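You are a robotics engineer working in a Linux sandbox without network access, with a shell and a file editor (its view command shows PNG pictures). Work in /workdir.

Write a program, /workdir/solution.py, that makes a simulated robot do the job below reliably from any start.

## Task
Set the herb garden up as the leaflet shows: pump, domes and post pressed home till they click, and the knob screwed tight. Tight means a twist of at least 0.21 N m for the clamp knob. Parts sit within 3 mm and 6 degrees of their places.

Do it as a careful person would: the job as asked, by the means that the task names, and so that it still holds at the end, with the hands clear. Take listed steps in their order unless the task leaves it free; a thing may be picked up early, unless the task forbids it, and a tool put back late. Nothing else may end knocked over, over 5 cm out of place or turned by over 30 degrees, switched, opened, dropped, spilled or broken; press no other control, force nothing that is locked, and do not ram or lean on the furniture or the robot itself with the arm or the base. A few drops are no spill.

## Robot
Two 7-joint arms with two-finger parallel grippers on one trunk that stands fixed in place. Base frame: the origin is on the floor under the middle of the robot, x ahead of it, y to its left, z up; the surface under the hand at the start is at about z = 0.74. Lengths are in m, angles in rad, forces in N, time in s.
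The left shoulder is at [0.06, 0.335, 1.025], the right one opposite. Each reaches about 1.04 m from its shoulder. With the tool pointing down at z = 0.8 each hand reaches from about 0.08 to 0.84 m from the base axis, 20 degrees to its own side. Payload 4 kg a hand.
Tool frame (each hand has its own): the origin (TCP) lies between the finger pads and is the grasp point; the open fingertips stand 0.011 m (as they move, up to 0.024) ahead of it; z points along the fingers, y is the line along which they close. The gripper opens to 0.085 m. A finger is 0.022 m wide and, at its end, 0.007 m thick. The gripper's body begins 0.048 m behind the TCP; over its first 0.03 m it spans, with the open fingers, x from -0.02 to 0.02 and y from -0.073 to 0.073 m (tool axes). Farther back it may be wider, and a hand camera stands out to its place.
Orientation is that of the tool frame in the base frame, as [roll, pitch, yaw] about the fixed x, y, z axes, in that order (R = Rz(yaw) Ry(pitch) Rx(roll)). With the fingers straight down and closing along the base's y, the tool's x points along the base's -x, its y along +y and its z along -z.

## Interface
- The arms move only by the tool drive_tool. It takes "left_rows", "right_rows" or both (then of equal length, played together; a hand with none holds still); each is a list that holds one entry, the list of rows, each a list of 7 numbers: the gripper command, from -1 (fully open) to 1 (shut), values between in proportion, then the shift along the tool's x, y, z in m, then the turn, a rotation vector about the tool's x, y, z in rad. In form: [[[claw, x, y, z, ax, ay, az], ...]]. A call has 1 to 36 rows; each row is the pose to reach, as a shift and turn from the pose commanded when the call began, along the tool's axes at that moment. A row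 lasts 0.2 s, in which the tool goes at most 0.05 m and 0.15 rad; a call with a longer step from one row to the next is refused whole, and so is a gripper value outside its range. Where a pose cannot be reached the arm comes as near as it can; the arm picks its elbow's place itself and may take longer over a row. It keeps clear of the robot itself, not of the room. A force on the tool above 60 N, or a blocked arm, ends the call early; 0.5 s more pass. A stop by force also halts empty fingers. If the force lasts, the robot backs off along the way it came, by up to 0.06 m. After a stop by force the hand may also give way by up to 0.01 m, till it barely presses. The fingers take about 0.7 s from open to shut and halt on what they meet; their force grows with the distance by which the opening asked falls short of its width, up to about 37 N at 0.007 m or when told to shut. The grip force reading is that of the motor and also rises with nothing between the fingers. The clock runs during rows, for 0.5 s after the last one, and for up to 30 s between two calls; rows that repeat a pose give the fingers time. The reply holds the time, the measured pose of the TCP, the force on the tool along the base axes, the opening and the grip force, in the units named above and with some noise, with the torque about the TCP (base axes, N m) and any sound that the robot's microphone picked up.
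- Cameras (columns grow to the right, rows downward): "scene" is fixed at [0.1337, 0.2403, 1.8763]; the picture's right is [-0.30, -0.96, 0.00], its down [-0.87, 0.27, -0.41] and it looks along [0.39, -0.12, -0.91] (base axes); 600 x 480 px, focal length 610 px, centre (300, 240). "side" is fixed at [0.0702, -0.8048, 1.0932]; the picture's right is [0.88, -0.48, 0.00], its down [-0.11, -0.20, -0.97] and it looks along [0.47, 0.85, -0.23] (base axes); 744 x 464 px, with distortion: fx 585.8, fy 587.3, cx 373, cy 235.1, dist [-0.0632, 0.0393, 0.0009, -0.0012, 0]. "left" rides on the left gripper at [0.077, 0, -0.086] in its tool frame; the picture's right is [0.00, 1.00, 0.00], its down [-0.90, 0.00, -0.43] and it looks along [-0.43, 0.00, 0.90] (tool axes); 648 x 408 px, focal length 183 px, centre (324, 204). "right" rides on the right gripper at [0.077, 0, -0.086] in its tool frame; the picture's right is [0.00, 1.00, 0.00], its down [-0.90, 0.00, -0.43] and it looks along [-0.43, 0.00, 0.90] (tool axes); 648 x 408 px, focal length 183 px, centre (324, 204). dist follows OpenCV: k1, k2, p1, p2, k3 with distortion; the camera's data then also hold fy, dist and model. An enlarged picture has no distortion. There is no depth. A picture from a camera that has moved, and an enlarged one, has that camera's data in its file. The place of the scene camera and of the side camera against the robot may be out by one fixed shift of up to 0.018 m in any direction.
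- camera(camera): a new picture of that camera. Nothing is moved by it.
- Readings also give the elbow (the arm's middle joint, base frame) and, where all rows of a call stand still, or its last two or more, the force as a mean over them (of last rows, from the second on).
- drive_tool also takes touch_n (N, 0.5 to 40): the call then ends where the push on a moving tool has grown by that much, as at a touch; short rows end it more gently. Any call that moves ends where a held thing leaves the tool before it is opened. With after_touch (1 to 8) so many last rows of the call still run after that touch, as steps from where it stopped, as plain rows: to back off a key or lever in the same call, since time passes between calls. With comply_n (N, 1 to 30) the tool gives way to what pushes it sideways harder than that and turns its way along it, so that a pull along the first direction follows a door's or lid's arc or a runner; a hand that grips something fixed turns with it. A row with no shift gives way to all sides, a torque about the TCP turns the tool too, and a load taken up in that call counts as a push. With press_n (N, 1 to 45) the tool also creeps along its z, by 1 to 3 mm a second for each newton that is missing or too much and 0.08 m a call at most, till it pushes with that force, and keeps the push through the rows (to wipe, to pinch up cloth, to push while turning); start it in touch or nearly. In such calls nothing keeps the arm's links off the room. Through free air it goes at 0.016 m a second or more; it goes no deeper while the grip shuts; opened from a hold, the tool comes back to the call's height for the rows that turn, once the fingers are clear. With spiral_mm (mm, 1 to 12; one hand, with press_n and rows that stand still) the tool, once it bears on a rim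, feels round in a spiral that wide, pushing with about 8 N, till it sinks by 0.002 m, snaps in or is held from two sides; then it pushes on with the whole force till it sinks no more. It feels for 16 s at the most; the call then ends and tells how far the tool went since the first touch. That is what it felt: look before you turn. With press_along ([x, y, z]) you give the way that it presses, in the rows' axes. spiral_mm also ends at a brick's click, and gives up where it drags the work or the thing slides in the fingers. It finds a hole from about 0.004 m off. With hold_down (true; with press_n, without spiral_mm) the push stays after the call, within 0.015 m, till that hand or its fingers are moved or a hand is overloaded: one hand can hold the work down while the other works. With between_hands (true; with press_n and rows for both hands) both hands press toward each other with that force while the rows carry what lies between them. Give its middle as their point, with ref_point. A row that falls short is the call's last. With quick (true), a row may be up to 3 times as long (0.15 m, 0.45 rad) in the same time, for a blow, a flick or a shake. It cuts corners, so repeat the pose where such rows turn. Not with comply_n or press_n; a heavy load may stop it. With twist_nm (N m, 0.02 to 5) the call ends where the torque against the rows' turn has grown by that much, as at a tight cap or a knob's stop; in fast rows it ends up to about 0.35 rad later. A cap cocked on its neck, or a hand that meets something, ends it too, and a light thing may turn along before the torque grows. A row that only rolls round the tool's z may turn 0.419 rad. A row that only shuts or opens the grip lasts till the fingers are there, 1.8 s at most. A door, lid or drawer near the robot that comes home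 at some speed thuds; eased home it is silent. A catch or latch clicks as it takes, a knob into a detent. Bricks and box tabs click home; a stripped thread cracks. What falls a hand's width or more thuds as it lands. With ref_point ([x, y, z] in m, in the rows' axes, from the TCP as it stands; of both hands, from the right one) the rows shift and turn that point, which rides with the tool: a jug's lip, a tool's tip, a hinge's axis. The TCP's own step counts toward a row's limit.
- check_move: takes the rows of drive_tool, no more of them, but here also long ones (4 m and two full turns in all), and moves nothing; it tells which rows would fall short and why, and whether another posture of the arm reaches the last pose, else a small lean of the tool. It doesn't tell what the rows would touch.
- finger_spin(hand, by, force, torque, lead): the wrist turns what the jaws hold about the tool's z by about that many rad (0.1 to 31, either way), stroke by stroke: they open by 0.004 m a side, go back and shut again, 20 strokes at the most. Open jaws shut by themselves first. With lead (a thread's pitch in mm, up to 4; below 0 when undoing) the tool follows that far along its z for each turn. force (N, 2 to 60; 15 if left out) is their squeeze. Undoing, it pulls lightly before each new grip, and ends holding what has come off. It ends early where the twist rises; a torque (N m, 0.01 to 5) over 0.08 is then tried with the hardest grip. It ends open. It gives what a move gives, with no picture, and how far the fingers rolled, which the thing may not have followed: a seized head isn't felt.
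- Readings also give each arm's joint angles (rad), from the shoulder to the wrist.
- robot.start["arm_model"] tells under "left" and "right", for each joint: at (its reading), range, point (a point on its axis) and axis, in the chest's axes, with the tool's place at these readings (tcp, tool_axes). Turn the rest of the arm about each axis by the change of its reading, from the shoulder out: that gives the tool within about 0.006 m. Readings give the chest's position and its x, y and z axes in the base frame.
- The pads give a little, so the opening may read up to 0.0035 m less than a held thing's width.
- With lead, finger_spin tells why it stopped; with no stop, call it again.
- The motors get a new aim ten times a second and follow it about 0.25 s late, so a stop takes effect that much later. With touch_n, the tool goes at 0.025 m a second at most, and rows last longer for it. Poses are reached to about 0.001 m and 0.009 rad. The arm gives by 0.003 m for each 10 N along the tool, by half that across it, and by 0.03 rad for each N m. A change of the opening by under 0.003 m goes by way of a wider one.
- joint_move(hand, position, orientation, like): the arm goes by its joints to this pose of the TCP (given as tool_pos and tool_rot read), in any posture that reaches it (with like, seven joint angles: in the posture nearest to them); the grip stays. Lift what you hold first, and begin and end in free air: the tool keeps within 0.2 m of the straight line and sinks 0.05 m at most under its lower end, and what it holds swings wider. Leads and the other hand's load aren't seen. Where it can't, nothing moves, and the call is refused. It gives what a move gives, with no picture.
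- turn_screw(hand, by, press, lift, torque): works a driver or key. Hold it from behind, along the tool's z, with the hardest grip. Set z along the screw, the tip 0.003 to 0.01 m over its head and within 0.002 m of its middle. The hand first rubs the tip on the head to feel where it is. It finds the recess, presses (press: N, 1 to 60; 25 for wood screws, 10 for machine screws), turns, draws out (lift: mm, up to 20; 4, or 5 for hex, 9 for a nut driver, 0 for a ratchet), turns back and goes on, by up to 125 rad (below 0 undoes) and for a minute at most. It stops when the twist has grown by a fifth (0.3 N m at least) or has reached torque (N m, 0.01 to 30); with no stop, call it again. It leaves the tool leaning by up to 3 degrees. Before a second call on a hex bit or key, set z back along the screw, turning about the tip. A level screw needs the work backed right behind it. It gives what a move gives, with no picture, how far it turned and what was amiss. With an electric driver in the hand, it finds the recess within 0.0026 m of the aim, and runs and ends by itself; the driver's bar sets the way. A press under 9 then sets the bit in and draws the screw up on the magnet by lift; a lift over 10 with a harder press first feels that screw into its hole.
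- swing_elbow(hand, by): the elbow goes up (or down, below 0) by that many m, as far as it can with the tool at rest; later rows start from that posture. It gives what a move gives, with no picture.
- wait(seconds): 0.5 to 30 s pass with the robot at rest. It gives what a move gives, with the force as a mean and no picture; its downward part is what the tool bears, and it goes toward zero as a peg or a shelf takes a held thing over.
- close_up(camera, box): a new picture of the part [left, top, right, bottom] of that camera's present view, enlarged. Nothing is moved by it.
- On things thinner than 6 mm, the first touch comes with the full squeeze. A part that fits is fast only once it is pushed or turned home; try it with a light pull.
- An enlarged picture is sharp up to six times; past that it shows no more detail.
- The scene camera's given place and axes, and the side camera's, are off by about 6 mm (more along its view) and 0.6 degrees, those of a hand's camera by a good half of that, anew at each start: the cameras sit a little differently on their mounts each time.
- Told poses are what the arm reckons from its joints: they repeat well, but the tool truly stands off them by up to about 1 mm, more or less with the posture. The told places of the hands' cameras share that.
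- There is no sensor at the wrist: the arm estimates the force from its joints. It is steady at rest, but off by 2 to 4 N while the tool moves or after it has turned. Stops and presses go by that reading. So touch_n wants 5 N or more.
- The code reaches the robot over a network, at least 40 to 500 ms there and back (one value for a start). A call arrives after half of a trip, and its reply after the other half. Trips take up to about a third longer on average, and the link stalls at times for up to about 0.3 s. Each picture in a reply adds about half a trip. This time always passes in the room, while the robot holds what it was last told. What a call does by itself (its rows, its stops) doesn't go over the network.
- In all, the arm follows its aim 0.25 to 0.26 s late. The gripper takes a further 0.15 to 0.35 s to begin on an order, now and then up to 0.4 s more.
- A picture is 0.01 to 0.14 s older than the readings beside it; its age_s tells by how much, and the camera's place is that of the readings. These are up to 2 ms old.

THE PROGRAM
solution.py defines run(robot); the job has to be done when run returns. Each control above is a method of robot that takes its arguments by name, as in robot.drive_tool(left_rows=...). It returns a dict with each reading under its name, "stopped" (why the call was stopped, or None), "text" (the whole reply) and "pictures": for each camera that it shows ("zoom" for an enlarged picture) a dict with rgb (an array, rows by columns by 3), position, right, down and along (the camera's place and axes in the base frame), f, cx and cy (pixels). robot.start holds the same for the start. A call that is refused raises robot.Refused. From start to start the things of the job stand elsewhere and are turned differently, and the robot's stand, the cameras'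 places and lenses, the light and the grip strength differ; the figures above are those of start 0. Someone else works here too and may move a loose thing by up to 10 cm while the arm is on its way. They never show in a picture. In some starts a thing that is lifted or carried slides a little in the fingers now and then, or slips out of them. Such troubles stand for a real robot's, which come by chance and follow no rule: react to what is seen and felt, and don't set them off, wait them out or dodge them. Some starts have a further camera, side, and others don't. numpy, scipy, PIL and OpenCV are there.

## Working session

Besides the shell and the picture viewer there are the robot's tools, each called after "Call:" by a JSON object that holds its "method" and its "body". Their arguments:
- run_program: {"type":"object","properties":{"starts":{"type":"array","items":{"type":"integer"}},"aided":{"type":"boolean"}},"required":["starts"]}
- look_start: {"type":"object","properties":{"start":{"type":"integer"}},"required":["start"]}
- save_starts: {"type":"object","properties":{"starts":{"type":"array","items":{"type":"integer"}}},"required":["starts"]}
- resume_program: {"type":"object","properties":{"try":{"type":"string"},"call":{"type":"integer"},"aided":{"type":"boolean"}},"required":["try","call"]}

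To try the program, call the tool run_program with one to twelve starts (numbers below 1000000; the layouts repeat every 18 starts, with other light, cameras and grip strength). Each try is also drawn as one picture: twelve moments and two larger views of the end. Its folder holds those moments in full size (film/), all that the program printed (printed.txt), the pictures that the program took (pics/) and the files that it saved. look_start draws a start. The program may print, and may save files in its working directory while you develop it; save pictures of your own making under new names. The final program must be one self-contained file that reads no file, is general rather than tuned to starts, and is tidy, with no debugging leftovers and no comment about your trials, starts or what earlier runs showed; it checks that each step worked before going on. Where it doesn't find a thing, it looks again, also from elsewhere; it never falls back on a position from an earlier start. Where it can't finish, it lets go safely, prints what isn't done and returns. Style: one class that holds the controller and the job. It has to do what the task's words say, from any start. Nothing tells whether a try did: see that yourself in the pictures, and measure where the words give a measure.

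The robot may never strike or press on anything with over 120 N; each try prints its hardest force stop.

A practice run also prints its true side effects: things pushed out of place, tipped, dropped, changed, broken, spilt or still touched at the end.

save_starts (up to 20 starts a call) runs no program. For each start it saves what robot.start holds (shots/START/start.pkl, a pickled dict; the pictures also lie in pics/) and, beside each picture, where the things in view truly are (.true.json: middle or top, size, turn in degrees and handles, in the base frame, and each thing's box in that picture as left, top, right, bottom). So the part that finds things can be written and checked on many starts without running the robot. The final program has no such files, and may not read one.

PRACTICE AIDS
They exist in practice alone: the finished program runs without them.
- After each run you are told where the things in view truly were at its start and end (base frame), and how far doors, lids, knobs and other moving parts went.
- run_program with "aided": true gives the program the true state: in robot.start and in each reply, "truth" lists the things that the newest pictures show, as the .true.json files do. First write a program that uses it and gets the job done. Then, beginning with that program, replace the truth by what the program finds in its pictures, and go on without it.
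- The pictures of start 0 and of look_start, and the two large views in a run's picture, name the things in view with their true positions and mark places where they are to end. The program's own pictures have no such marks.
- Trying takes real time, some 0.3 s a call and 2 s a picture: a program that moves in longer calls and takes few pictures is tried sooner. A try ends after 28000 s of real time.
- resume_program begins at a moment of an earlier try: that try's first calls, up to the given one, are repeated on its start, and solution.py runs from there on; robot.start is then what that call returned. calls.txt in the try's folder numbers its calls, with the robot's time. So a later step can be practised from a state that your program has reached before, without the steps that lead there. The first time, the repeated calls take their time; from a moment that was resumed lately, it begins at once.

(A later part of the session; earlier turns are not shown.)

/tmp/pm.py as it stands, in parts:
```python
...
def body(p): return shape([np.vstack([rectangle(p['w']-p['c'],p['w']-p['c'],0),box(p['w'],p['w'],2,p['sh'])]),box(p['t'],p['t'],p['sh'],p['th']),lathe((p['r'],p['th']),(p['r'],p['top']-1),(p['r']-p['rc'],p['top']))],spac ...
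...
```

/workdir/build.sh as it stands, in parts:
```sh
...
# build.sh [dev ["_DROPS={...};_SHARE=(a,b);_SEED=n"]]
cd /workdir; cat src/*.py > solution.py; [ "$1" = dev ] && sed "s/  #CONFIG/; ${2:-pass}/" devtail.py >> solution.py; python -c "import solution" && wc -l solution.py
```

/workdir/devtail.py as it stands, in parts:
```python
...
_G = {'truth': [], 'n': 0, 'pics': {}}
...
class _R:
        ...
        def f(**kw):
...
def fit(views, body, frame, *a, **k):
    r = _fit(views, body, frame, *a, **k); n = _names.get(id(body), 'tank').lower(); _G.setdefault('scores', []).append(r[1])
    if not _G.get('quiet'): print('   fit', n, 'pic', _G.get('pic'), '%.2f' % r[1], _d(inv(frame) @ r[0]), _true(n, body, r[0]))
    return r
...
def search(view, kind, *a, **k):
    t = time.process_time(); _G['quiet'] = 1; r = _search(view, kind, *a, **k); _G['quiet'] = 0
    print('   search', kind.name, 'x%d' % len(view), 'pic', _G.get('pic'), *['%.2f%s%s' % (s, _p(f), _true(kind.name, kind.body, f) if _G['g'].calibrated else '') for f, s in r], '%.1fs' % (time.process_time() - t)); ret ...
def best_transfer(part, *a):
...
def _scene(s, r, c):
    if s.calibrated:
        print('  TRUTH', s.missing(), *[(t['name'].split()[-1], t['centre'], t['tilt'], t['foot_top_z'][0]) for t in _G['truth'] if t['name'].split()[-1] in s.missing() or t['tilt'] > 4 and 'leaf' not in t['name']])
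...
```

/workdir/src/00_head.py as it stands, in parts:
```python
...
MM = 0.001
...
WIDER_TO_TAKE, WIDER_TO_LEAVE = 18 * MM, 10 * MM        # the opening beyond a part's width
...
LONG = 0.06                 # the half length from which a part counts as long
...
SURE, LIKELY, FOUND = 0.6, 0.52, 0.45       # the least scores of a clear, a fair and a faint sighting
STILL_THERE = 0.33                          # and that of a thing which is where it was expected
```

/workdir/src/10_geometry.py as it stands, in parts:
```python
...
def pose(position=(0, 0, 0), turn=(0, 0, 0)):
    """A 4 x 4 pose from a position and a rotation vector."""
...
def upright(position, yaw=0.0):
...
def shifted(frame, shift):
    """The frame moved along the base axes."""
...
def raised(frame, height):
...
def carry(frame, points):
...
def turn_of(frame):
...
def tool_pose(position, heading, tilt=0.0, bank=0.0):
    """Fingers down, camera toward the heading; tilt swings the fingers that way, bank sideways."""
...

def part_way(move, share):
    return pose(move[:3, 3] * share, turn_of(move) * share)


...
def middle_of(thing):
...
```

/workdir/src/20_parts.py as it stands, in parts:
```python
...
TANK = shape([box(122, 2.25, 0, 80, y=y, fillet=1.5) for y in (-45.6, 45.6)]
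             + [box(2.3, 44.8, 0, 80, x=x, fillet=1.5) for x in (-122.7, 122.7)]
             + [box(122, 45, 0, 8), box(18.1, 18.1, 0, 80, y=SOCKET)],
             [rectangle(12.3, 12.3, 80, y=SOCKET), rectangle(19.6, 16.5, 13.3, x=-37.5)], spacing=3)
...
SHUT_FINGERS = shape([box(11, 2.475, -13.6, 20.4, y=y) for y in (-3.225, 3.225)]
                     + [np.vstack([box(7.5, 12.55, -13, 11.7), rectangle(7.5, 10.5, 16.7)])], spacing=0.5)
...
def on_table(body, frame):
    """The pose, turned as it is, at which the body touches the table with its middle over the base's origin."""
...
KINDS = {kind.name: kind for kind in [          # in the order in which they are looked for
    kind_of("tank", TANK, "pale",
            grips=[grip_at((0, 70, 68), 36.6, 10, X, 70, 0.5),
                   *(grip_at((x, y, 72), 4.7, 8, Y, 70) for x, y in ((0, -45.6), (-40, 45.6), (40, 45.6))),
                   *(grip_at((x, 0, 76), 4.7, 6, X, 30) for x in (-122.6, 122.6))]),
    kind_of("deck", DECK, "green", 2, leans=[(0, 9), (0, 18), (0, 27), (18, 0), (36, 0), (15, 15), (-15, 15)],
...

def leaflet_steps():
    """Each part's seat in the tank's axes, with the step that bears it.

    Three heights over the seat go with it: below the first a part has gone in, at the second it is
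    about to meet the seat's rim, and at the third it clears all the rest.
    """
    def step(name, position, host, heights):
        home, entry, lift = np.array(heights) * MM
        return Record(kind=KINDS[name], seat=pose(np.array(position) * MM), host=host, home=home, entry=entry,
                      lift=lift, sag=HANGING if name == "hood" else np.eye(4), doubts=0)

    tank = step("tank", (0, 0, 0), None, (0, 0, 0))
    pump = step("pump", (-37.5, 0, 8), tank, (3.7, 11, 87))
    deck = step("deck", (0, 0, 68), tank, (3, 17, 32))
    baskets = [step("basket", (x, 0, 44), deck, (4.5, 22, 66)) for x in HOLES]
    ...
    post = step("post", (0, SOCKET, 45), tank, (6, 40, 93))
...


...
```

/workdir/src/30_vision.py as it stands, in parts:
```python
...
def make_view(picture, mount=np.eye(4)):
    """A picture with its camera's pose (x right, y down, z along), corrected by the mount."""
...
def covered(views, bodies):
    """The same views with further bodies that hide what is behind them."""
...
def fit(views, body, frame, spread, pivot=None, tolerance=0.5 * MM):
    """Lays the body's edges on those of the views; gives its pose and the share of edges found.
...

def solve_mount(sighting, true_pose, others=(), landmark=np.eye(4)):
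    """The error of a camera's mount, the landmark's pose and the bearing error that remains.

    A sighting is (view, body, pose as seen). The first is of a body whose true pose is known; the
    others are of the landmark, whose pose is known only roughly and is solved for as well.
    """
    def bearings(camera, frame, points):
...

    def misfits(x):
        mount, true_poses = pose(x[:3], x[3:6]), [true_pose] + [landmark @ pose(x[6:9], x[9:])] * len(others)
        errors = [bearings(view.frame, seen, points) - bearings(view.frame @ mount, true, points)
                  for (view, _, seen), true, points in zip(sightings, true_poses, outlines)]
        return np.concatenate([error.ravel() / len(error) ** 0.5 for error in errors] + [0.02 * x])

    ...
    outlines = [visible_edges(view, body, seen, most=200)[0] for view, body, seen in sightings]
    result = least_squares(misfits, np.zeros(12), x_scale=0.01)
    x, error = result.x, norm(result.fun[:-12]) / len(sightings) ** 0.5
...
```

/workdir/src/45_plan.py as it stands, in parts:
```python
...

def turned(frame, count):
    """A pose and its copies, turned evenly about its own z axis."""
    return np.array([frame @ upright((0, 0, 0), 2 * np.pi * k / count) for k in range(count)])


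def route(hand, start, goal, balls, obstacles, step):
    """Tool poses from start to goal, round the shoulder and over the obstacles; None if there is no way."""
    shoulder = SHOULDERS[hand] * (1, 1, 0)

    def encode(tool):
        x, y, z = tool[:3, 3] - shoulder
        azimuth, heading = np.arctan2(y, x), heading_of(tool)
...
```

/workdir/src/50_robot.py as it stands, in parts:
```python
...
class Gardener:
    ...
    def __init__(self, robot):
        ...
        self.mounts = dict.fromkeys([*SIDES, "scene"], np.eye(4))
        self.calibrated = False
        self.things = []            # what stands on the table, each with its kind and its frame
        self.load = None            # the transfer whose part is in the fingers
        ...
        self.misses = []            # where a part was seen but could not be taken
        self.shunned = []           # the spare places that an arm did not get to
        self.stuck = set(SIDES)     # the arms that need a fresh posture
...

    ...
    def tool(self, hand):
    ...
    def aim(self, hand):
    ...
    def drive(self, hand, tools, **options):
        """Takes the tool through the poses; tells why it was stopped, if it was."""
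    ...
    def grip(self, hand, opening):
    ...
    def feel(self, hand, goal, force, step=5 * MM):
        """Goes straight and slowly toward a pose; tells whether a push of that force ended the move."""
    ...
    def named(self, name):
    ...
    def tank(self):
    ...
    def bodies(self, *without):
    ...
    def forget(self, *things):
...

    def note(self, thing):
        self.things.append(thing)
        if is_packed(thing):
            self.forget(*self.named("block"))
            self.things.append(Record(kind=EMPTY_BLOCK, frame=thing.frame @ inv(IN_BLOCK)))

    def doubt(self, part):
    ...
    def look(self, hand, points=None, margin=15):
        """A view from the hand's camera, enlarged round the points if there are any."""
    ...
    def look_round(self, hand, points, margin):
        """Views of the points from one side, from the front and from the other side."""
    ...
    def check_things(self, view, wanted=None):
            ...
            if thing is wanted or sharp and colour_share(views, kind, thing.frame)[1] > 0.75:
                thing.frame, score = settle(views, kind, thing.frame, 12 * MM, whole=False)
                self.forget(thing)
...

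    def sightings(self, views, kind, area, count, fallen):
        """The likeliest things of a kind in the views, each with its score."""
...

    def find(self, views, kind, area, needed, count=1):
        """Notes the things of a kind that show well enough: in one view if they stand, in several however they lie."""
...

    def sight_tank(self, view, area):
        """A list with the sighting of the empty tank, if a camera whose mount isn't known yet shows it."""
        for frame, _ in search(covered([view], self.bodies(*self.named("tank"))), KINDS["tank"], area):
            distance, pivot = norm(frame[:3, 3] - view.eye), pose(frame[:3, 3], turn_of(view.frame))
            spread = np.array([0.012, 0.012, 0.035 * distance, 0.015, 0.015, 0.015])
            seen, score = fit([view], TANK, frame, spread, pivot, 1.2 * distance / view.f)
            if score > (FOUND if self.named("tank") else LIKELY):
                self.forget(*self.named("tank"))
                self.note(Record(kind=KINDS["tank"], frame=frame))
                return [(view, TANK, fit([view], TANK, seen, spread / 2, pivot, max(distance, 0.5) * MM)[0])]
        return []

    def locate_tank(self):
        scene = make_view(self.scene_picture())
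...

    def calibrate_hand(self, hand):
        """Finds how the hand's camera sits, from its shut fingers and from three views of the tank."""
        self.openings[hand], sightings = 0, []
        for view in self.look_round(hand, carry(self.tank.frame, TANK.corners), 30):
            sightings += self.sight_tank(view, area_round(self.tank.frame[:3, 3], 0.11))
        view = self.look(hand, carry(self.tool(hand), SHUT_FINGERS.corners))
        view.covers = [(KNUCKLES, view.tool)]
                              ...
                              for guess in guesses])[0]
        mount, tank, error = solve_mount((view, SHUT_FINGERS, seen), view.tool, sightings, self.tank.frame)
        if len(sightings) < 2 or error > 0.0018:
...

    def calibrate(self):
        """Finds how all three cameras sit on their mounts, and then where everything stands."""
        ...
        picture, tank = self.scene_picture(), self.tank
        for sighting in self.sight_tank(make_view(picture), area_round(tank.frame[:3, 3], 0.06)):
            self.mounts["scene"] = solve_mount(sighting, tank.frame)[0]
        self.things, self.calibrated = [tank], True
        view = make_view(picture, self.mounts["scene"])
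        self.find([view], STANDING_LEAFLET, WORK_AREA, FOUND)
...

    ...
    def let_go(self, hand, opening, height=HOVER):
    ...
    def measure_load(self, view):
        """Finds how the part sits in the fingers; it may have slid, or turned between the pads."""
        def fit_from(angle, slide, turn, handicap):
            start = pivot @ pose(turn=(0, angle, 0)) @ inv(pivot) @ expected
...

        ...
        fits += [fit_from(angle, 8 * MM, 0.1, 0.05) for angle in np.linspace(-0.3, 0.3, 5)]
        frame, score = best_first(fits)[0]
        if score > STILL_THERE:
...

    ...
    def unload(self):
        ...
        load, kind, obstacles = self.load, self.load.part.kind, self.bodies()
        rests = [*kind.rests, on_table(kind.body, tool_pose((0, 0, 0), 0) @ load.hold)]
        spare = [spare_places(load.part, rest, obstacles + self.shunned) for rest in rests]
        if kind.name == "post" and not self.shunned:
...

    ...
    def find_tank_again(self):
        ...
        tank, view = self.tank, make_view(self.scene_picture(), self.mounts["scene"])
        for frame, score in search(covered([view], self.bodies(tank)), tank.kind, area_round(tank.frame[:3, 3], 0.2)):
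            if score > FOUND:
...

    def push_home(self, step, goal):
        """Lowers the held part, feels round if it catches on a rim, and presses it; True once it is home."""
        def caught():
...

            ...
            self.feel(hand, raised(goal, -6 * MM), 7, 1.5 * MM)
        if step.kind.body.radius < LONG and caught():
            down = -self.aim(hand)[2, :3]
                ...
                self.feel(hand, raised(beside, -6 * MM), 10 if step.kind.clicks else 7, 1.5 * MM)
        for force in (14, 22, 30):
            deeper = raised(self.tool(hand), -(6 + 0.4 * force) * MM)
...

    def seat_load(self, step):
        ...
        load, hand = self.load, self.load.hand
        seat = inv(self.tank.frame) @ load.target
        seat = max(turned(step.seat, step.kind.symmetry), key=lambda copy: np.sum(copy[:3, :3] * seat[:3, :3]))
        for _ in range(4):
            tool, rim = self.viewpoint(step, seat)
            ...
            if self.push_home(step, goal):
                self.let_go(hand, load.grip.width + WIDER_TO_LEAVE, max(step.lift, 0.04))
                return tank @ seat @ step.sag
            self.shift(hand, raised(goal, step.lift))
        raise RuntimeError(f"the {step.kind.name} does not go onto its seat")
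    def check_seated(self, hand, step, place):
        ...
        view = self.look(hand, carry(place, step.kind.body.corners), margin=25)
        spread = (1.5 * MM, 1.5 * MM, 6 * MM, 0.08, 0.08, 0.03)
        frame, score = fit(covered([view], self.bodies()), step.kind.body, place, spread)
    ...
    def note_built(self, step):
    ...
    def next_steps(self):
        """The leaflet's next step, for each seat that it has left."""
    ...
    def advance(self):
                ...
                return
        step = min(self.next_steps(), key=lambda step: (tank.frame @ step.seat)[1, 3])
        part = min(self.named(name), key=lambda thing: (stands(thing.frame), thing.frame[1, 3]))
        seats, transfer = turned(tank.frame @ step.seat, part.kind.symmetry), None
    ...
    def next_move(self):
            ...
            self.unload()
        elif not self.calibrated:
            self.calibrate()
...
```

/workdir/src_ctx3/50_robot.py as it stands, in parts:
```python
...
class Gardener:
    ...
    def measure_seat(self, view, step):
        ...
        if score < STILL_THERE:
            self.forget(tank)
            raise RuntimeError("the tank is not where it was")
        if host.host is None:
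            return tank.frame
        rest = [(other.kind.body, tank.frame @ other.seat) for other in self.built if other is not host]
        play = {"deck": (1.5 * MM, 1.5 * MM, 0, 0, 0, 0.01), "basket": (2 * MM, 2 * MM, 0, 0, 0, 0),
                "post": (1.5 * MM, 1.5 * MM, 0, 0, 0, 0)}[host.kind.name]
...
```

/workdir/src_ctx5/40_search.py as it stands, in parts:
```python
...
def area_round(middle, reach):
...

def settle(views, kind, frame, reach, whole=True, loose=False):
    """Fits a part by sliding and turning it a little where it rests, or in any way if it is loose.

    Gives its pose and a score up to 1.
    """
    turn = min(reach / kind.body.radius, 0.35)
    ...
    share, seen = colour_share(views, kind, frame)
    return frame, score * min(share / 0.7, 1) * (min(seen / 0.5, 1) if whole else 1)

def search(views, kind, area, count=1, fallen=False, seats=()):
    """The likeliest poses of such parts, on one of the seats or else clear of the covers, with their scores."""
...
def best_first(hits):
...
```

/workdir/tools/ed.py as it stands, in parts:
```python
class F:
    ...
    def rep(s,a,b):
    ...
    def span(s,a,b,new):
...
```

```bash
cd /workdir && cat > /tmp/e.py <<'E'
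import sys; sys.path.insert(0,'/workdir/tools')
from ed import F
with F('src/30_vision.py') as f:
    f.rep('''others are of the landmark, whose pose is known only roughly and is solved for as well.''','''others are of the landmark, whose place on the table is known only roughly and is solved for as well.''')
    f.rep('''    def misfits(x):
        mount, true_poses = pose(x[:3], x[3:6]), [true_pose] + [landmark @ pose(x[6:9], x[9:])] * len(others)
        errors = [bearings(view.frame, seen, points) - bearings(view.frame @ mount, true, points)
                  for (view, _, seen), true, points in zip(sightings, true_poses, outlines)]
''','''    def poses(x):
        return pose(x[:3], x[3:6]), landmark @ upright((*x[6:8], 0), x[8])

    def misfits(x):
        mount, place = poses(x)
        errors = [bearings(view.frame, seen, points) - bearings(view.frame @ mount, true, points)
                  for (view, _, seen), true, points in zip(sightings, [true_pose] + [place] * len(others), outlines)]
''')
    f.span('''    result = least_squares(misfits''','','''    result = least_squares(misfits, np.zeros(9), x_scale=0.01)
    return (*poses(result.x), norm(result.fun[:-9]) / len(sightings) ** 0.5)
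''')
with F('src/40_search.py') as f:
    f.rep('''def settle(views, kind, frame, reach, whole=True, loose=False):''','''def settle(views, kind, frame, reach, expected=False, loose=False):''')
    f.rep('''    Gives its pose and a score up to 1.
''','''    Gives its pose and a score up to 1. A part that is expected there may be half hidden, or pale with glare.
''')
    f.rep('''    return frame, score * min(share / 0.7, 1) * (min(seen / 0.5, 1) if whole else 1)''',
'''    if expected:
        return frame, score * np.clip(share / 0.7, 0.6 * (score > SURE), 1)
    return frame, score * min(share / 0.7, 1) * min(seen / 0.5, 1)''')
    f.s=f.s.replace('whole=False','expected=True')
with F('src/10_geometry.py') as f:
    f.rep('''def part_way(move, share):''','''def turned(frame, count):
    """A pose and its copies, turned evenly about its own z axis."""
    return np.array([frame @ upright((0, 0, 0), 2 * np.pi * k / count) for k in range(count)])


def turned_like(frame, count, model):
    """Of those copies, the one that is turned most like the model."""
    return max(turned(frame, count), key=lambda copy: np.sum(copy[:3, :3] * model[:3, :3]))


def part_way(move, share):''')
with F('src/45_plan.py') as f:
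    f.span('''def turned(frame, count):''','''def route(''','')
with F('src/50_robot.py') as f:
    f.s=f.s.replace('whole=False','expected=True')
    f.rep('''        self.calibrated = False
''','''        self.first_place = None     # the tank's, known once the cameras are calibrated
''')
    f.rep('''        self.shunned = [] ''','''        self.blind_spots = []       # where a view once failed to show a part
        self.shunned = [] ''')
    f.span('''                thing.frame, score = settle(views, kind, thing.frame, 12 * MM, expected=True)''','''    def sightings(''','''                frame, score = settle(views, kind, thing.frame, 12 * MM, expected=True)
                if score > STILL_THERE:
                    thing.frame = frame
                    self.note(thing)
                elif thing is wanted or all(norm(middle_of(thing) - spot) > 5 * MM for spot in self.blind_spots):
                    self.blind_spots.append(middle_of(thing))
                    self.forget(thing)

''')
    f.rep('''    def note(self, thing):
        self.things.append(thing)
''','''    def note(self, thing):
        self.forget(thing)
        self.things.append(thing)
        if thing.kind.name == "tank" and self.first_place is not None:      # only its socket tells its sides apart
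            thing.frame = turned_like(thing.frame, 2, self.first_place)
''')
    f.span('''    def sight_tank(self, view, area):''','''    def locate_tank(self):''','''    def sight_tank(self, view, area):
        """A list with the view and the empty tank's pose in it, if a camera whose mount isn't known shows it."""
        for frame, _ in search(covered([view], self.bodies(*self.named("tank"))), KINDS["tank"], area):
            seen, score = fit_freely(view, TANK, frame, 1.2)
            if score > (FOUND if self.named("tank") else LIKELY):
                self.forget(*self.named("tank"))
                self.note(Record(kind=KINDS["tank"], frame=frame))
                return [(view, seen)]
        return []

''')
    f.span('''        self.openings[hand], sightings = 0, []''','''        view = self.look(hand, carry(self.tool(hand), SHUT_FINGERS.corners))''','''        self.openings[hand], glimpses = 0, []
        for view in self.look_round(hand, carry(self.tank.frame, TANK.corners), 30):
            glimpses += self.sight_tank(view, area_round(self.tank.frame[:3, 3], 0.11))
        if len(glimpses) < 2:
            raise RuntimeError(f"the {hand} camera does not show the tank")
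        majority = sum(seen for _, seen in glimpses)
        sightings = [(view, TANK, fit_freely(view, TANK, turned_like(seen, 2, majority), 0.6)[0])
                     for view, seen in glimpses]
''')
    f.span('''        mount, tank, error = solve_mount(''','''    def calibrate(self):''','''        place = turned_like(self.tank.frame, 2, majority)
        self.mounts[hand], self.tank.frame, error = solve_mount((view, SHUT_FINGERS, seen), view.tool, sightings, place)
        if error > 0.0022:
            raise RuntimeError(f"the views of the {hand} camera do not agree")

''')
    f.rep('''        for sighting in self.sight_tank(make_view(picture), area_round(tank.frame[:3, 3], 0.06)):
            self.mounts["scene"] = solve_mount(sighting, tank.frame)[0]
        self.things, self.calibrated = [tank], True
''','''        for view, seen in self.sight_tank(make_view(picture), area_round(tank.frame[:3, 3], 0.06)):
            self.mounts["scene"] = solve_mount((view, TANK, turned_like(seen, 2, tank.frame)), tank.frame)[0]
        self.things, self.first_place = [tank], tank.frame
''')
    f.rep('''        elif not self.calibrated:''','''        elif self.first_place is None:''')
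    f.span('''        def fit_from(angle, slide, turn, handicap):''','''        frame, score = best_first(fits)[0]''','''        def fit_from(angle, slide, sink, turn, handicap):
            start = pivot @ pose(turn=(0, angle, 0)) @ inv(pivot) @ expected
            spread = (slide, 0.5 * MM, sink, 0.015, turn, 0.015)
            frame, score = fit([view], load.part.kind.body, start, spread, pivot, 0.4 * MM)
            return frame, score - handicap - 0.3 * norm(turn_of(inv(expected) @ frame))

        load, expected = self.load, view.tool @ self.load.hold
        pivot = pose(carry(expected, load.grip.point), turn_of(view.tool))
        fits = [fit_from(0, 2 * MM, 0.5 * MM, min(0.03, 1.5 * MM / load.grip.point[2]), 0)]
        fits += [fit_from(angle, 8 * MM, 8 * MM, 0.1, 0.04) for angle in np.linspace(-0.3, 0.3, 5)]
''')
    f.rep('''        rests = [*kind.rests, on_table(kind.body, tool_pose((0, 0, 0), 0) @ load.hold)]
''','''        hanging = on_table(kind.body, tool_pose((0, 0, 0), 0) @ load.hold)
        rests = [*kind.rests, hanging, raised(hanging, 0.015)]
''')
    f.span('''        for frame, score in search(covered([view], self.bodies(tank)), tank.kind, area_round''','''    def push_home(''','''        self.forget(tank)
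        self.find([view], tank.kind, area_round(tank.frame[:3, 3], 0.2), FOUND)
        if not self.named("tank"):
            self.note(tank)

''')
    f.span('''        if step.kind.body.radius < LONG and caught():''','''        for force in (14, 22, 30):''','''        if step.kind.clicks and step.kind.body.radius < LONG and caught():      # the click ends the spiral
            down = -self.aim(hand)[2, :3]
            self.drive(hand, [self.aim(hand)] * 2, press_n=9, spiral_mm=4, press_along=down.tolist())
        for k in range(12):
            if caught():
                beside = shifted(goal, 0.8 * MM * k ** 0.5 * np.array([np.cos(2.4 * k), np.sin(2.4 * k), 0]))
                lifted = raised(self.tool(hand), 3 * MM)
                above = raised(beside, (lifted - goal)[2, 3])
                self.drive(hand, [lifted, lifted, above])
                self.feel(hand, raised(beside, -6 * MM), 10 if step.kind.clicks else 8, 1.5 * MM)
''')
    f.rep('''        seat = inv(self.tank.frame) @ load.target
        seat = max(turned(step.seat, step.kind.symmetry), key=lambda copy: np.sum(copy[:3, :3] * seat[:3, :3]))
''','''        seat = turned_like(step.seat, step.kind.symmetry, inv(self.tank.frame) @ load.target)
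''')
    f.rep('''                self.let_go(hand, load.grip.width + WIDER_TO_LEAVE, max(step.lift, 0.04))
                return tank @ seat @ step.sag
''','''                drift = (self.tool(hand) - goal)[:3, 3] * (1, 1, 0)
                self.let_go(hand, load.grip.width + WIDER_TO_LEAVE, max(step.lift, 0.04))
                return shifted(tank @ seat @ step.sag, drift / 2)
''')
    f.rep('''        spread = (1.5 * MM, 1.5 * MM, 6 * MM, 0.08, 0.08, 0.03)''','''        spread = (2.5 * MM, 2.5 * MM, 6 * MM, 0.08, 0.08, 0.03)''')
    f.rep('''        step = min(self.next_steps(), key=lambda step: (tank.frame @ step.seat)[1, 3])
''','''        for step, part in product(self.next_steps(), self.named(name)):
            if not step.kind.clicks and sits_at(part, tank.frame @ step.seat @ step.sag):
                self.forget(part)
                self.note_built(step)
                return
        step = min(self.next_steps(), key=lambda step: (tank.frame @ step.seat)[1, 3])
''')
with F('src/20_parts.py') as f:
    f.rep('''def leaflet_steps():''','''def sits_at(thing, place):
    offset = turned_like(thing.frame, thing.kind.symmetry, place) - place
    return (norm(carry(offset, thing.kind.body.middle)) < 4 * MM
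            and norm(carry(offset, thing.kind.body.corners), axis=1).max() < 7 * MM)


def leaflet_steps():''')
with F('devtail.py') as f:
    f.s=f.s.replace("_G['g'].calibrated","_G['g'].first_place is not None").replace("if s.calibrated:","if s.first_place is not None:").replace("if not _G.get('quiet'): print('   fit'","if not _G.get('quiet') and n != 'shut_fingers': print('   fit'")
with F('src/30_vision.py') as f:
    f.rep('''def solve_mount(''','''def fit_freely(view, body, frame, pixels):
    """As fit, to within so many pixels, in the view of a camera that may sit askew on its mount."""
    distance, pivot = norm(frame[:3, 3] - view.eye), pose(frame[:3, 3], turn_of(view.frame))
    spread = (0.012, 0.012, 0.035 * distance, 0.015, 0.015, 0.015)
    return fit([view], body, frame, spread, pivot, pixels * distance / view.f)


def solve_mount(''')
E
python /tmp/e.py; ./build.sh dev; grep -n "whole\b\|calibrated" src/*.py; sh tools/lg.sh 026_start24 170 186 170
```

```text
1777 solution.py
src/50_robot.py:14:        self.first_place = None     # the tank's, known once the cameras are calibrated
src/50_robot.py:191:        whole = self.robot.camera(camera="scene")["pictures"]["scene"]
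src/50_robot.py:192:        height, width = np.array(np.shape(whole["rgb"])[:2]) // 2
src/50_robot.py:193:        rgb = cv2.resize(np.asarray(whole["rgb"], np.float32), None, fx=2, fy=2)
src/50_robot.py:200:        return {**whole, "rgb": rgb, **{key: 2 * whole[key] for key in ("f", "cx", "cy")}}
#170 t387.9 l 2  [0.4731,-0.1582,0.8115] F [-0.2,-1.7,-0.9] w 0.0319
TAKE True w 31.9
#171 t389.7 l 6  [0.4731,-0.1583,0.8869] F [0.9,0.2,-2.9] w 0.0319
#172 t393.7 l 15  [0.6486,0.1323,0.9398] F [0.4,-2.2,-3.8] w 0.0319
load plug pic 173 0.81/0.83 (-0.2 0.4 0.1|0.7 0.2 0.1)  ERR(0.5 0.5 0.4 tilt1)
settle tank pic 173 0.75 col 1.00 0.63 (0.0 -0.3 -0.0|0.0 0.0 -0.5)  ERR(0.9 1.6 -0.0 y-0.7 tilt0)
fit basket pic 173 0.78 (0.4 -0.6 0.0|0.0 0.0 0.0)  ERR(1.1 1.5 -0.0 tilt0)
#174 t395.2 l 2  [0.6477,0.1125,0.9383] F [0.3,-0.2,-4.7] w 0.0319
#175 t398.9 l 15 8 [0.648,0.1117,0.8947] F [0.2,1.0,1.1] w 0.0319
#176 t404.6 l 28 7 [0.648,0.1117,0.8635] F [-0.1,-1.6,1.3] w 0.0319 stop 26: TOUCH
#177 t421.8 l 2 SPIRAL [0.6484,0.1113,0.8631] F [1.5,-0.5,8.7] w 0.0319 the left tool went since the first touch: [0.0003,-0.0002,-0.0002]
PUSH plug False click False off (0.4 -1.1 4.0|-0.2 -0.2 -0.5) #177 t422
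#178 t423.6 l 6  [0.6459,0.1113,0.9326] F [-1.0,-2.9,-0.9] w 0.0319
#179 t425.3 l 3  [0.6484,0.1336,0.9391] F [-1.8,-2.1,0.4] w 0.0319
load plug pic 180 0.79/0.83 (-0.1 0.6 -3.1|1.0 0.5 0.0)  ERR(0.8 0.1 0.7 tilt1)
settle tank pic 180 0.73 col 1.00 0.60 (-0.4 -0.9 -0.0|0.0 0.0 -0.0)  ERR(-0.1 2.0 -0.0 y-0.7 tilt0)
fit basket pic 180 0.81 (0.1 -0.7 -0.0|0.0 0.0 0.0)  ERR(1.1 1.2 -0.0 tilt0)
#181 t426.7 l 2  [0.6463,0.1125,0.9422] F [-0.5,-2.3,-1.2] w 0.0319
#182 t430.3 l 15 8 [0.6466,0.1128,0.8979] F [0.7,0.6,1.3] w 0.0319
#183 t436.6 l 28 7 [0.6456,0.1129,0.8633] F [-0.3,0.6,-0.1] w 0.0319 stop 28: TOUCH
PUSH plug True click False off (-0.6 0.2 1.2|0.0 0.2 0.0) #183 t437
#184 t437.6 l 1  [0.6467,0.1131,0.863] F [-0.6,0.9,-0.7] w 0.0427
#185 t438.6 l 2  [0.6468,0.113,0.8632] F [-0.5,1.0,-0.6] w 0.0427
#186 t440.4 l 6  [0.6472,0.1127,0.9432] F [0.4,-1.1,0.9] w 0.0427
fit plug pic 187 0.85 (0.5 -0.5 1.7|-0.2 0.5 -0.0)  ERR(1.9 0.2 1.5 tilt0)
PLAN plug [653.8 -115.0 740.0|y-0.0 l0.0] left grip [ 0.  0. 53.] head -30>-43 tilt 12>12 to [644.8 187.3 788.0|y-12.7 l0.0] cost 1.9 1.0s #187
```

Call:
{"method": "run_program", "body": {"starts": [28,27,31,32,33,34,35,23], "aided": true}}

```text
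start 28: the program ran to its end; ended at 955 s after 340 calls; force stops 0; side effects: none; picture: runs/027_start28/film.png
truly, at the start (base frame, m): herb garden tank middle [0.74, 0.117, 0.78], turned -89.0 degrees; planting deck middle [0.45, 0.298, 0.746], turned 7.0 degrees; net basket middle [0.582, 0.1, 0.765], turned 125.0 degrees; basil seed plug middle [0.686, -0.064, 0.769], turned 133.0 degrees; net basket middle [0.755, -0.297, 0.765], turned -34.0 degrees; basil seed plug middle [0.848, -0.191, 0.769], turned -17.0 degrees; net basket middle [0.485, 0.13, 0.765], turned 164.0 degrees; basil seed plug middle [0.519, -0.21, 0.769], turned 68.0 degrees; grow light hood middle [0.706, 0.397, 0.75], turned -90.0 degrees; water pump middle [0.618, 0.192, 0.755], turned 94.0 degrees; grow dome middle [0.563, -0.021, 0.76], turned 89.0 degrees; grow dome middle [0.815, -0.085, 0.76], turned 155.0 degrees; grow dome middle [0.432, -0.243, 0.76], turned -78.0 degrees; lamp post middle [0.893, 0.221, 0.847], turned -70.0 degrees; clamp knob middle [0.681, -0.297, 0.75], turned -129.0 degrees
truly, at the end (base frame, m): herb garden tank middle [0.602, 0.117, 0.78], turned -89.0 degrees; planting deck middle [0.585, 0.117, 0.814], turned 91.0 degrees; net basket middle [0.586, 0.117, 0.809], turned 110.0 degrees; basil seed plug middle [0.585, 0.191, 0.817], turned 118.0 degrees; net basket middle [0.587, 0.042, 0.809], turned -2.0 degrees; basil seed plug middle [0.586, 0.117, 0.817], turned 0.0 degrees; net basket middle [0.584, 0.191, 0.809], turned 180.0 degrees; basil seed plug middle [0.588, 0.041, 0.817], turned 84.0 degrees; grow light hood middle [0.614, 0.117, 0.965], turned -89.0 degrees; water pump middle [0.584, 0.154, 0.763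], turned 90.0 degrees; grow dome middle [0.584, 0.191, 0.843], turned 104.0 degrees; grow dome middle [0.586, 0.117, 0.843], turned 171.0 degrees; grow dome middle [0.587, 0.042, 0.843], turned -17.0 degrees; lamp post middle [0.65, 0.118, 0.887], turned -180.0 degrees; clamp knob middle [0.65, 0.118, 0.985], turned -99.0 degrees

start 27: the program ran to its end; ended at 1073 s after 381 calls; force stops 0; side effects: none; picture: runs/027_start27/film.png
truly, at the start (base frame, m): herb garden tank middle [0.749, 0.232, 0.78], turned 94.0 degrees; planting deck middle [0.422, 0.569, 0.746], turned -3.0 degrees; net basket middle [0.615, 0.273, 0.765], turned -117.0 degrees; basil seed plug middle [0.495, 0.302, 0.769], turned 146.0 degrees; net basket middle [0.424, 0.172, 0.765], turned 169.0 degrees; basil seed plug middle [0.463, 0.019, 0.769], turned 105.0 degrees; net basket middle [0.556, 0.161, 0.765], turned -16.0 degrees; basil seed plug middle [0.528, 0.037, 0.769], turned 11.0 degrees; grow light hood middle [0.661, 0.57, 0.75], turned -87.0 degrees; water pump middle [0.496, 0.382, 0.755], turned 143.0 degrees; grow dome middle [0.63, -0.143, 0.76], turned 119.0 degrees; grow dome middle [0.664, -0.033, 0.76], turned -17.0 degrees; grow dome middle [0.63, 0.072, 0.76], turned 177.0 degrees; lamp post middle [0.801, 0.477, 0.847], turned -81.0 degrees; clamp knob middle [0.582, 0.409, 0.75], turned -50.0 degrees
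truly, at the end (base frame, m): herb garden tank middle [0.698, 0.233, 0.78], turned 100.0 degrees; planting deck middle [0.715, 0.236, 0.814], turned -80.0 degrees; net basket middle [0.701, 0.309, 0.809], turned -167.0 degrees; basil seed plug middle [0.701, 0.309, 0.817], turned 95.0 degrees; net basket middle [0.715, 0.235, 0.809], turned -150.0 degrees; basil seed plug middle [0.727, 0.162, 0.817], turned 100.0 degrees; net basket middle [0.728, 0.162, 0.809], turned 10.0 degrees; basil seed plug middle [0.715, 0.235, 0.817], turned 38.0 degrees; grow light hood middle [0.686, 0.231, 0.965], turned 100.0 degrees; water pump middle [0.722, 0.199, 0.763], turned 100.0 degrees; grow dome middle [0.728, 0.162, 0.843], turned 145.0 degrees; grow dome middle [0.715, 0.235, 0.843], turned -7.0 degrees; grow dome middle [0.701, 0.309, 0.843], turned -172.0 degrees; lamp post middle [0.651, 0.224, 0.887], turned -81.0 degrees; clamp knob middle [0.651, 0.224, 0.985], turned -104.0 degrees

start 31: the program ran to its end; ended at 953 s after 317 calls; force stops 0; side effects: none; picture: runs/027_start31/film.png
truly, at the start (base frame, m): herb garden tank middle [0.642, 0.074, 0.78], turned -90.0 degrees; planting deck middle [0.467, 0.372, 0.746], turned -54.0 degrees; net basket middle [0.504, 0.156, 0.765], turned -143.0 degrees; basil seed plug middle [0.765, 0.109, 0.769], turned -135.0 degrees; net basket middle [0.607, -0.378, 0.765], turned 77.0 degrees; basil seed plug middle [0.755, -0.11, 0.769], turned 119.0 degrees; net basket middle [0.74, -0.222, 0.765], turned 66.0 degrees; basil seed plug middle [0.814, -0.35, 0.769], turned -155.0 degrees; grow light hood middle [0.733, 0.429, 0.75], turned -5.0 degrees; water pump middle [0.348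, 0.145, 0.755], turned -90.0 degrees; grow dome middle [0.409, -0.257, 0.76], turned -11.0 degrees; grow dome middle [0.506, 0.04, 0.76], turned 164.0 degrees; grow dome middle [0.556, -0.273, 0.76], turned 154.0 degrees; lamp post middle [0.696, 0.263, 0.847], turned -80.0 degrees; clamp knob middle [0.619, -0.122, 0.75], turned 87.0 degrees; packing block middle [0.696, 0.263, 0.757], turned -80.0 degrees
truly, at the end (base frame, m): herb garden tank middle [0.586, 0.077, 0.78], turned -90.0 degrees; planting deck middle [0.568, 0.078, 0.814], turned -90.0 degrees; net basket middle [0.567, 0.152, 0.809], turned -142.0 degrees; basil seed plug middle [0.568, 0.153, 0.817], turned -164.0 degrees; net basket middle [0.568, 0.003, 0.809], turned 93.0 degrees; basil seed plug middle [0.567, 0.078, 0.817], turned 137.0 degrees; net basket middle [0.568, 0.078, 0.809], turned 80.0 degrees; basil seed plug middle [0.568, 0.004, 0.817], turned -140.0 degrees; grow light hood middle [0.599, 0.078, 0.965], turned -91.0 degrees; water pump middle [0.568, 0.115, 0.763], turned -89.0 degrees; grow dome middle [0.568, 0.078, 0.843], turned 32.0 degrees; grow dome middle [0.567, 0.152, 0.843], turned 120.0 degrees; grow dome middle [0.568, 0.003, 0.843], turned 169.0 degrees; lamp post middle [0.634, 0.077, 0.887], turned -90.0 degrees; clamp knob middle [0.634, 0.077, 0.985], turned 113.0 degrees

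start 32: the program ran to its end; ended at 1018 s after 347 calls; force stops 0; side effects: none; picture: runs/027_start32/film.png
truly, at the start (base frame, m): herb garden tank middle [0.637, -0.008, 0.78], turned -2.0 degrees; planting deck middle [0.471, 0.4, 0.746], turned -122.0 degrees; net basket middle [0.683, -0.334, 0.765], turned -68.0 degrees; basil seed plug middle [0.573, 0.165, 0.769], turned -157.0 degrees; net basket middle [0.397, -0.037, 0.765], turned 176.0 degrees; basil seed plug middle [0.777, -0.294, 0.769], turned 12.0 degrees; net basket middle [0.52, -0.188, 0.765], turned 55.0 degrees; basil seed plug middle [0.709, -0.231, 0.769], turned -83.0 degrees; grow light hood middle [0.751, 0.425, 0.75], turned -73.0 degrees; water pump middle [0.475, 0.018, 0.755], turned 179.0 degrees; grow dome middle [0.753, 0.112, 0.76], turned -83.0 degrees; grow dome middle [0.666, -0.164, 0.76], turned -10.0 degrees; grow dome middle [0.57, -0.298, 0.76], turned -99.0 degrees; lamp post middle [0.879, 0.241, 0.847], turned -66.0 degrees; clamp knob middle [0.393, 0.076, 0.75], turned -97.0 degrees
truly, at the end (base frame, m): herb garden tank middle [0.611, -0.005, 0.78], turned -1.0 degrees; planting deck middle [0.61, -0.023, 0.814], turned 179.0 degrees; net basket middle [0.685, -0.026, 0.809], turned -54.0 degrees; basil seed plug middle [0.535, -0.022, 0.817], turned -159.0 degrees; net basket middle [0.535, -0.022, 0.809], turned -171.0 degrees; basil seed plug middle [0.684, -0.027, 0.817], turned 39.0 degrees; net basket middle [0.61, -0.024, 0.809], turned 53.0 degrees; basil seed plug middle [0.611, -0.024, 0.817], turned -40.0 degrees; grow light hood middle [0.611, 0.007, 0.965], turned -2.0 degrees; water pump middle [0.573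, -0.022, 0.763], turned 179.0 degrees; grow dome middle [0.535, -0.022, 0.843], turned -89.0 degrees; grow dome middle [0.61, -0.024, 0.843], turned 3.0 degrees; grow dome middle [0.685, -0.026, 0.843], turned -47.0 degrees; lamp post middle [0.612, 0.043, 0.887], turned 179.0 degrees; clamp knob middle [0.612, 0.043, 0.985], turned -166.0 degrees

start 33: the program ran to its end; ended at 1273 s after 490 calls; force stops 0; side effects: none; picture: runs/027_start33/film.png
truly, at the start (base frame, m): herb garden tank middle [0.7, 0.2, 0.78], turned -23.0 degrees; planting deck middle [0.468, 0.412, 0.746], turned 166.0 degrees; net basket middle [0.438, -0.064, 0.765], turned 158.0 degrees; basil seed plug middle [0.731, -0.011, 0.769], turned -159.0 degrees; net basket middle [0.665, -0.332, 0.765], turned 107.0 degrees; basil seed plug middle [0.711, -0.131, 0.769], turned -130.0 degrees; net basket middle [0.526, -0.171, 0.765], turned -37.0 degrees; basil seed plug middle [0.524, 0.032, 0.769], turned 8.0 degrees; grow light hood middle [0.689, 0.471, 0.75], turned -88.0 degrees; water pump middle [0.487, 0.193, 0.755], turned 23.0 degrees; grow dome middle [0.789, -0.122, 0.76], turned -112.0 degrees; grow dome middle [0.409, 0.076, 0.76], turned -110.0 degrees; grow dome middle [0.759, -0.272, 0.76], turned -24.0 degrees; lamp post middle [0.802, 0.381, 0.847], turned -98.0 degrees; clamp knob middle [0.578, -0.033, 0.75], turned 51.0 degrees; packing block middle [0.802, 0.381, 0.757], turned -98.0 degrees
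truly, at the end (base frame, m): herb garden tank middle [0.664, 0.2, 0.78], turned -22.0 degrees; planting deck middle [0.658, 0.184, 0.814], turned 158.0 degrees; net basket middle [0.589, 0.212, 0.809], turned -157.0 degrees; basil seed plug middle [0.589, 0.212, 0.817], turned -166.0 degrees; net basket middle [0.728, 0.157, 0.809], turned 101.0 degrees; basil seed plug middle [0.659, 0.185, 0.817], turned -92.0 degrees; net basket middle [0.658, 0.185, 0.809], turned 2.0 degrees; basil seed plug middle [0.729, 0.158, 0.817], turned 92.0 degrees; grow light hood middle [0.669, 0.211, 0.965], turned -21.0 degrees; water pump middle [0.622, 0.197, 0.763], turned 158.0 degrees; grow dome middle [0.658, 0.185, 0.843], turned -74.0 degrees; grow dome middle [0.589, 0.212, 0.843], turned -94.0 degrees; grow dome middle [0.728, 0.157, 0.843], turned 49.0 degrees; lamp post middle [0.682, 0.245, 0.887], turned -112.0 degrees; clamp knob middle [0.682, 0.245, 0.985], turned 93.0 degrees

start 34: the program ran to its end; ended at 848 s after 296 calls; force stops 0; side effects: none; picture: runs/027_start34/film.png
truly, at the start (base frame, m): herb garden tank middle [0.666, 0.118, 0.78], turned -6.0 degrees; planting deck middle [0.43, 0.38, 0.746], turned 5.0 degrees; net basket middle [0.449, -0.112, 0.765], turned -156.0 degrees; basil seed plug middle [0.477, -0.021, 0.769], turned -58.0 degrees; net basket middle [0.477, -0.21, 0.765], turned -131.0 degrees; basil seed plug middle [0.553, -0.016, 0.769], turned -88.0 degrees; net basket middle [0.506, -0.366, 0.765], turned -48.0 degrees; basil seed plug middle [0.641, -0.4, 0.769], turned -124.0 degrees; grow light hood middle [0.694, 0.434, 0.75], turned 6.0 degrees; water pump middle [0.666, -0.075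, 0.755], turned -144.0 degrees; grow dome middle [0.771, -0.041, 0.76], turned 29.0 degrees; grow dome middle [0.701, -0.247, 0.76], turned -107.0 degrees; grow dome middle [0.791, -0.189, 0.76], turned -172.0 degrees; lamp post middle [0.676, 0.284, 0.847], turned -94.0 degrees; clamp knob middle [0.515, 0.263, 0.75], turned 40.0 degrees; packing block middle [0.676, 0.284, 0.757], turned -94.0 degrees
truly, at the end (base frame, m): herb garden tank middle [0.666, 0.118, 0.78], turned -6.0 degrees; planting deck middle [0.665, 0.101, 0.814], turned 174.0 degrees; net basket middle [0.591, 0.11, 0.809], turned -133.0 degrees; basil seed plug middle [0.666, 0.101, 0.817], turned -64.0 degrees; net basket middle [0.666, 0.101, 0.809], turned -108.0 degrees; basil seed plug middle [0.592, 0.109, 0.817], turned -94.0 degrees; net basket middle [0.74, 0.093, 0.809], turned -54.0 degrees; basil seed plug middle [0.74, 0.093, 0.817], turned -115.0 degrees; grow light hood middle [0.667, 0.13, 0.965], turned -7.0 degrees; water pump middle [0.627, 0.104, 0.763], turned 174.0 degrees; grow dome middle [0.591, 0.11, 0.843], turned 53.0 degrees; grow dome middle [0.74, 0.093, 0.843], turned -113.0 degrees; grow dome middle [0.666, 0.101, 0.843], turned -163.0 degrees; lamp post middle [0.671, 0.166, 0.887], turned -97.0 degrees; clamp knob middle [0.671, 0.166, 0.985], turned 118.0 degrees

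start 35: the program ran to its end; ended at 807 s after 299 calls; force stops 0; side effects: none; picture: runs/027_start35/film.png
truly, at the start (base frame, m): herb garden tank middle [0.688, 0.26, 0.78], turned -90.0 degrees; planting deck middle [0.432, 0.525, 0.746], turned 20.0 degrees; net basket middle [0.807, 0.255, 0.765], turned 101.0 degrees; basil seed plug middle [0.491, -0.01, 0.769], turned 135.0 degrees; net basket middle [0.557, 0.267, 0.765], turned -165.0 degrees; basil seed plug middle [0.516, 0.062, 0.769], turned -33.0 degrees; net basket middle [0.575, -0.036, 0.765], turned 31.0 degrees; basil seed plug middle [0.778, -0.188, 0.769], turned -103.0 degrees; grow light hood middle [0.775, 0.626, 0.75], turned -97.0 degrees; water pump middle [0.5, 0.389, 0.755], turned -133.0 degrees; grow dome middle [0.362, -0.05, 0.76], turned -140.0 degrees; grow dome middle [0.789, 0.073, 0.76], turned 95.0 degrees; grow dome middle [0.677, 0.019, 0.76], turned -3.0 degrees; lamp post middle [0.736, 0.444, 0.847], turned -77.0 degrees; clamp knob middle [0.462, 0.267, 0.75], turned 59.0 degrees; packing block middle [0.736, 0.444, 0.757], turned -77.0 degrees
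truly, at the end (base frame, m): herb garden tank middle [0.631, 0.26, 0.78], turned -90.0 degrees; planting deck middle [0.614, 0.26, 0.814], turned -90.0 degrees; net basket middle [0.614, 0.26, 0.809], turned 71.0 degrees; basil seed plug middle [0.613, 0.259, 0.817], turned 164.0 degrees; net basket middle [0.615, 0.335, 0.809], turned -165.0 degrees; basil seed plug middle [0.615, 0.335, 0.817], turned -19.0 degrees; net basket middle [0.613, 0.185, 0.809], turned 47.0 degrees; basil seed plug middle [0.613, 0.185, 0.817], turned -88.0 degrees; grow light hood middle [0.644, 0.26, 0.965], turned -91.0 degrees; water pump middle [0.613, 0.298, 0.763], turned -90.0 degrees; grow dome middle [0.613, 0.185, 0.843], turned -94.0 degrees; grow dome middle [0.615, 0.335, 0.843], turned 79.0 degrees; grow dome middle [0.614, 0.26, 0.843], turned -19.0 degrees; lamp post middle [0.679, 0.26, 0.887], turned -90.0 degrees; clamp knob middle [0.679, 0.26, 0.985], turned 86.0 degrees

start 23: the program ran to its end; ended at 1024 s after 337 calls; force stops 0; side effects: none; picture: runs/027_start23/film.png
truly, at the start (base frame, m): herb garden tank middle [0.739, 0.143, 0.78], turned -89.0 degrees; planting deck middle [0.45, 0.421, 0.746], turned 147.0 degrees; net basket middle [0.824, -0.057, 0.765], turned 83.0 degrees; basil seed plug middle [0.46, 0.221, 0.769], turned -60.0 degrees; net basket middle [0.595, -0.051, 0.765], turned -124.0 degrees; basil seed plug middle [0.51, 0.044, 0.769], turned 149.0 degrees; net basket middle [0.422, -0.17, 0.765], turned 163.0 degrees; basil seed plug middle [0.723, -0.184, 0.769], turned 152.0 degrees; grow light hood middle [0.759, 0.483, 0.75], turned -112.0 degrees; water pump middle [0.622, 0.143, 0.755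], turned -115.0 degrees; grow dome middle [0.64, -0.245, 0.76], turned -137.0 degrees; grow dome middle [0.766, -0.292, 0.76], turned -38.0 degrees; grow dome middle [0.874, -0.201, 0.76], turned 67.0 degrees; lamp post middle [0.864, 0.276, 0.847], turned -82.0 degrees; clamp knob middle [0.655, -0.122, 0.75], turned 8.0 degrees
truly, at the end (base frame, m): herb garden tank middle [0.611, 0.143, 0.78], turned -89.0 degrees; planting deck middle [0.593, 0.143, 0.814], turned 91.0 degrees; net basket middle [0.593, 0.143, 0.809], turned 100.0 degrees; basil seed plug middle [0.592, 0.218, 0.817], turned -44.0 degrees; net basket middle [0.592, 0.217, 0.809], turned -152.0 degrees; basil seed plug middle [0.594, 0.143, 0.817], turned 121.0 degrees; net basket middle [0.595, 0.067, 0.809], turned -154.0 degrees; basil seed plug middle [0.594, 0.067, 0.817], turned -161.0 degrees; grow light hood middle [0.623, 0.144, 0.965], turned -90.0 degrees; water pump middle [0.592, 0.18, 0.763], turned -89.0 degrees; grow dome middle [0.593, 0.143, 0.843], turned -120.0 degrees; grow dome middle [0.595, 0.067, 0.843], turned -51.0 degrees; grow dome middle [0.592, 0.217, 0.843], turned 98.0 degrees; lamp post middle [0.659, 0.144, 0.887], turned -89.0 degrees; clamp knob middle [0.659, 0.144, 0.985], turned 16.0 degrees
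```

```bash
cd /workdir; python tools/sum.py 027; grep -h MOUNT runs/027_*/log.txt | awk '{printf "%s ", $NF}'
```

```text
== 027_start23 PU DE 
  #76 miss basket {bas@89 0.81 l0 e1} BA BA BA PL PL PL DO DO DO pull PO HO KN yaw-1.3 END left [] tight True cpu 69
== 027_start27 pull PU DE BA BA BA PL PL 
  #173 miss plug {plu@185 0.92 l0 e2} PL DO DO DO pull PO HO-FAIL#316 HO KN yaw-2.3 yaw0.0 END left [] tight True cpu 72
== 027_start28 PU@ DE BA BA BA PL PL PL DO DO DO pull PO ? HO KN yaw-1.8 yaw0.4 END left [] tight True cpu 64
== 027_start31 {kno@43 0.83 l0 e0} PU DE BA BA BA PL PL PL DO DO DO pull PO HO KN yaw-1.3 END left [] tight True cpu 66
== 027_start32 none:pump (pump l0>0 t0>-0) PU DE BA BA BA PL PL PL DO DO DO pull 
  #261 post SLIP dt 1.9 d [0, 0, 76] <post 629 62 75 l90> {pos@274 0.77 l89 e2} {pac@274 0.32 l0 e0} (post l89>0 t25>-65) PO HO KN yaw-1.0 END left [] tight True cpu 120
== 027_start33 {kno@43 0.35 l90 e306} {kno@49 0.35 l90 e312} {kno@55 None} {kno@61 None} {kno@68 None} {kno@74 None} {kno@80 0.12 l84 e486} {kno@86 None} {kno@93 None} {kno@99 None} {kno@106 0.78 l0 e1} 
  #116 miss pump {pum@128 0.60 l163 e10} none:pump none:pump none:pump none:pump none:pump (plug l0>0 t0>0) none:pump none:pump none:pump none:pump none:pump (dome l0>0 t0>-0) 
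  #153 dome SLIP dt 2.1 d [0, 0, 72] {dom@165 0.78 l0 e3} none:pump none:pump none:pump none:pump none:pump 
  #164 no hand can get at pump {pum@177 0.86 l0 e1} PU DE BA BA 
  #257 basket SLIP dt 2.0 d [0, 0, 69] {bas@269 0.79 l0 e1} BA PL PL PL DO DO DO pull PO HO KN yaw-1.5 yaw0.5 END left [] tight True cpu 123
== 027_start34 PU DE BA BA BA PL PL PL DO DO DO PO HO KN yaw-1.1 END left [] tight True cpu 63
== 027_start35 PU DE BA BA BA PL PL PL DO DO DO pull PO HO KN yaw-0.6 END left [] tight True cpu 57
0.73 0.64 0.12 0.74 0.60 0.12 0.40 0.60 0.26 0.52 1.16 0.10 1.07 0.61 0.06 0.63 0.55 0.20 0.55 0.90 0.14 0.55 0.56 0.21 
```

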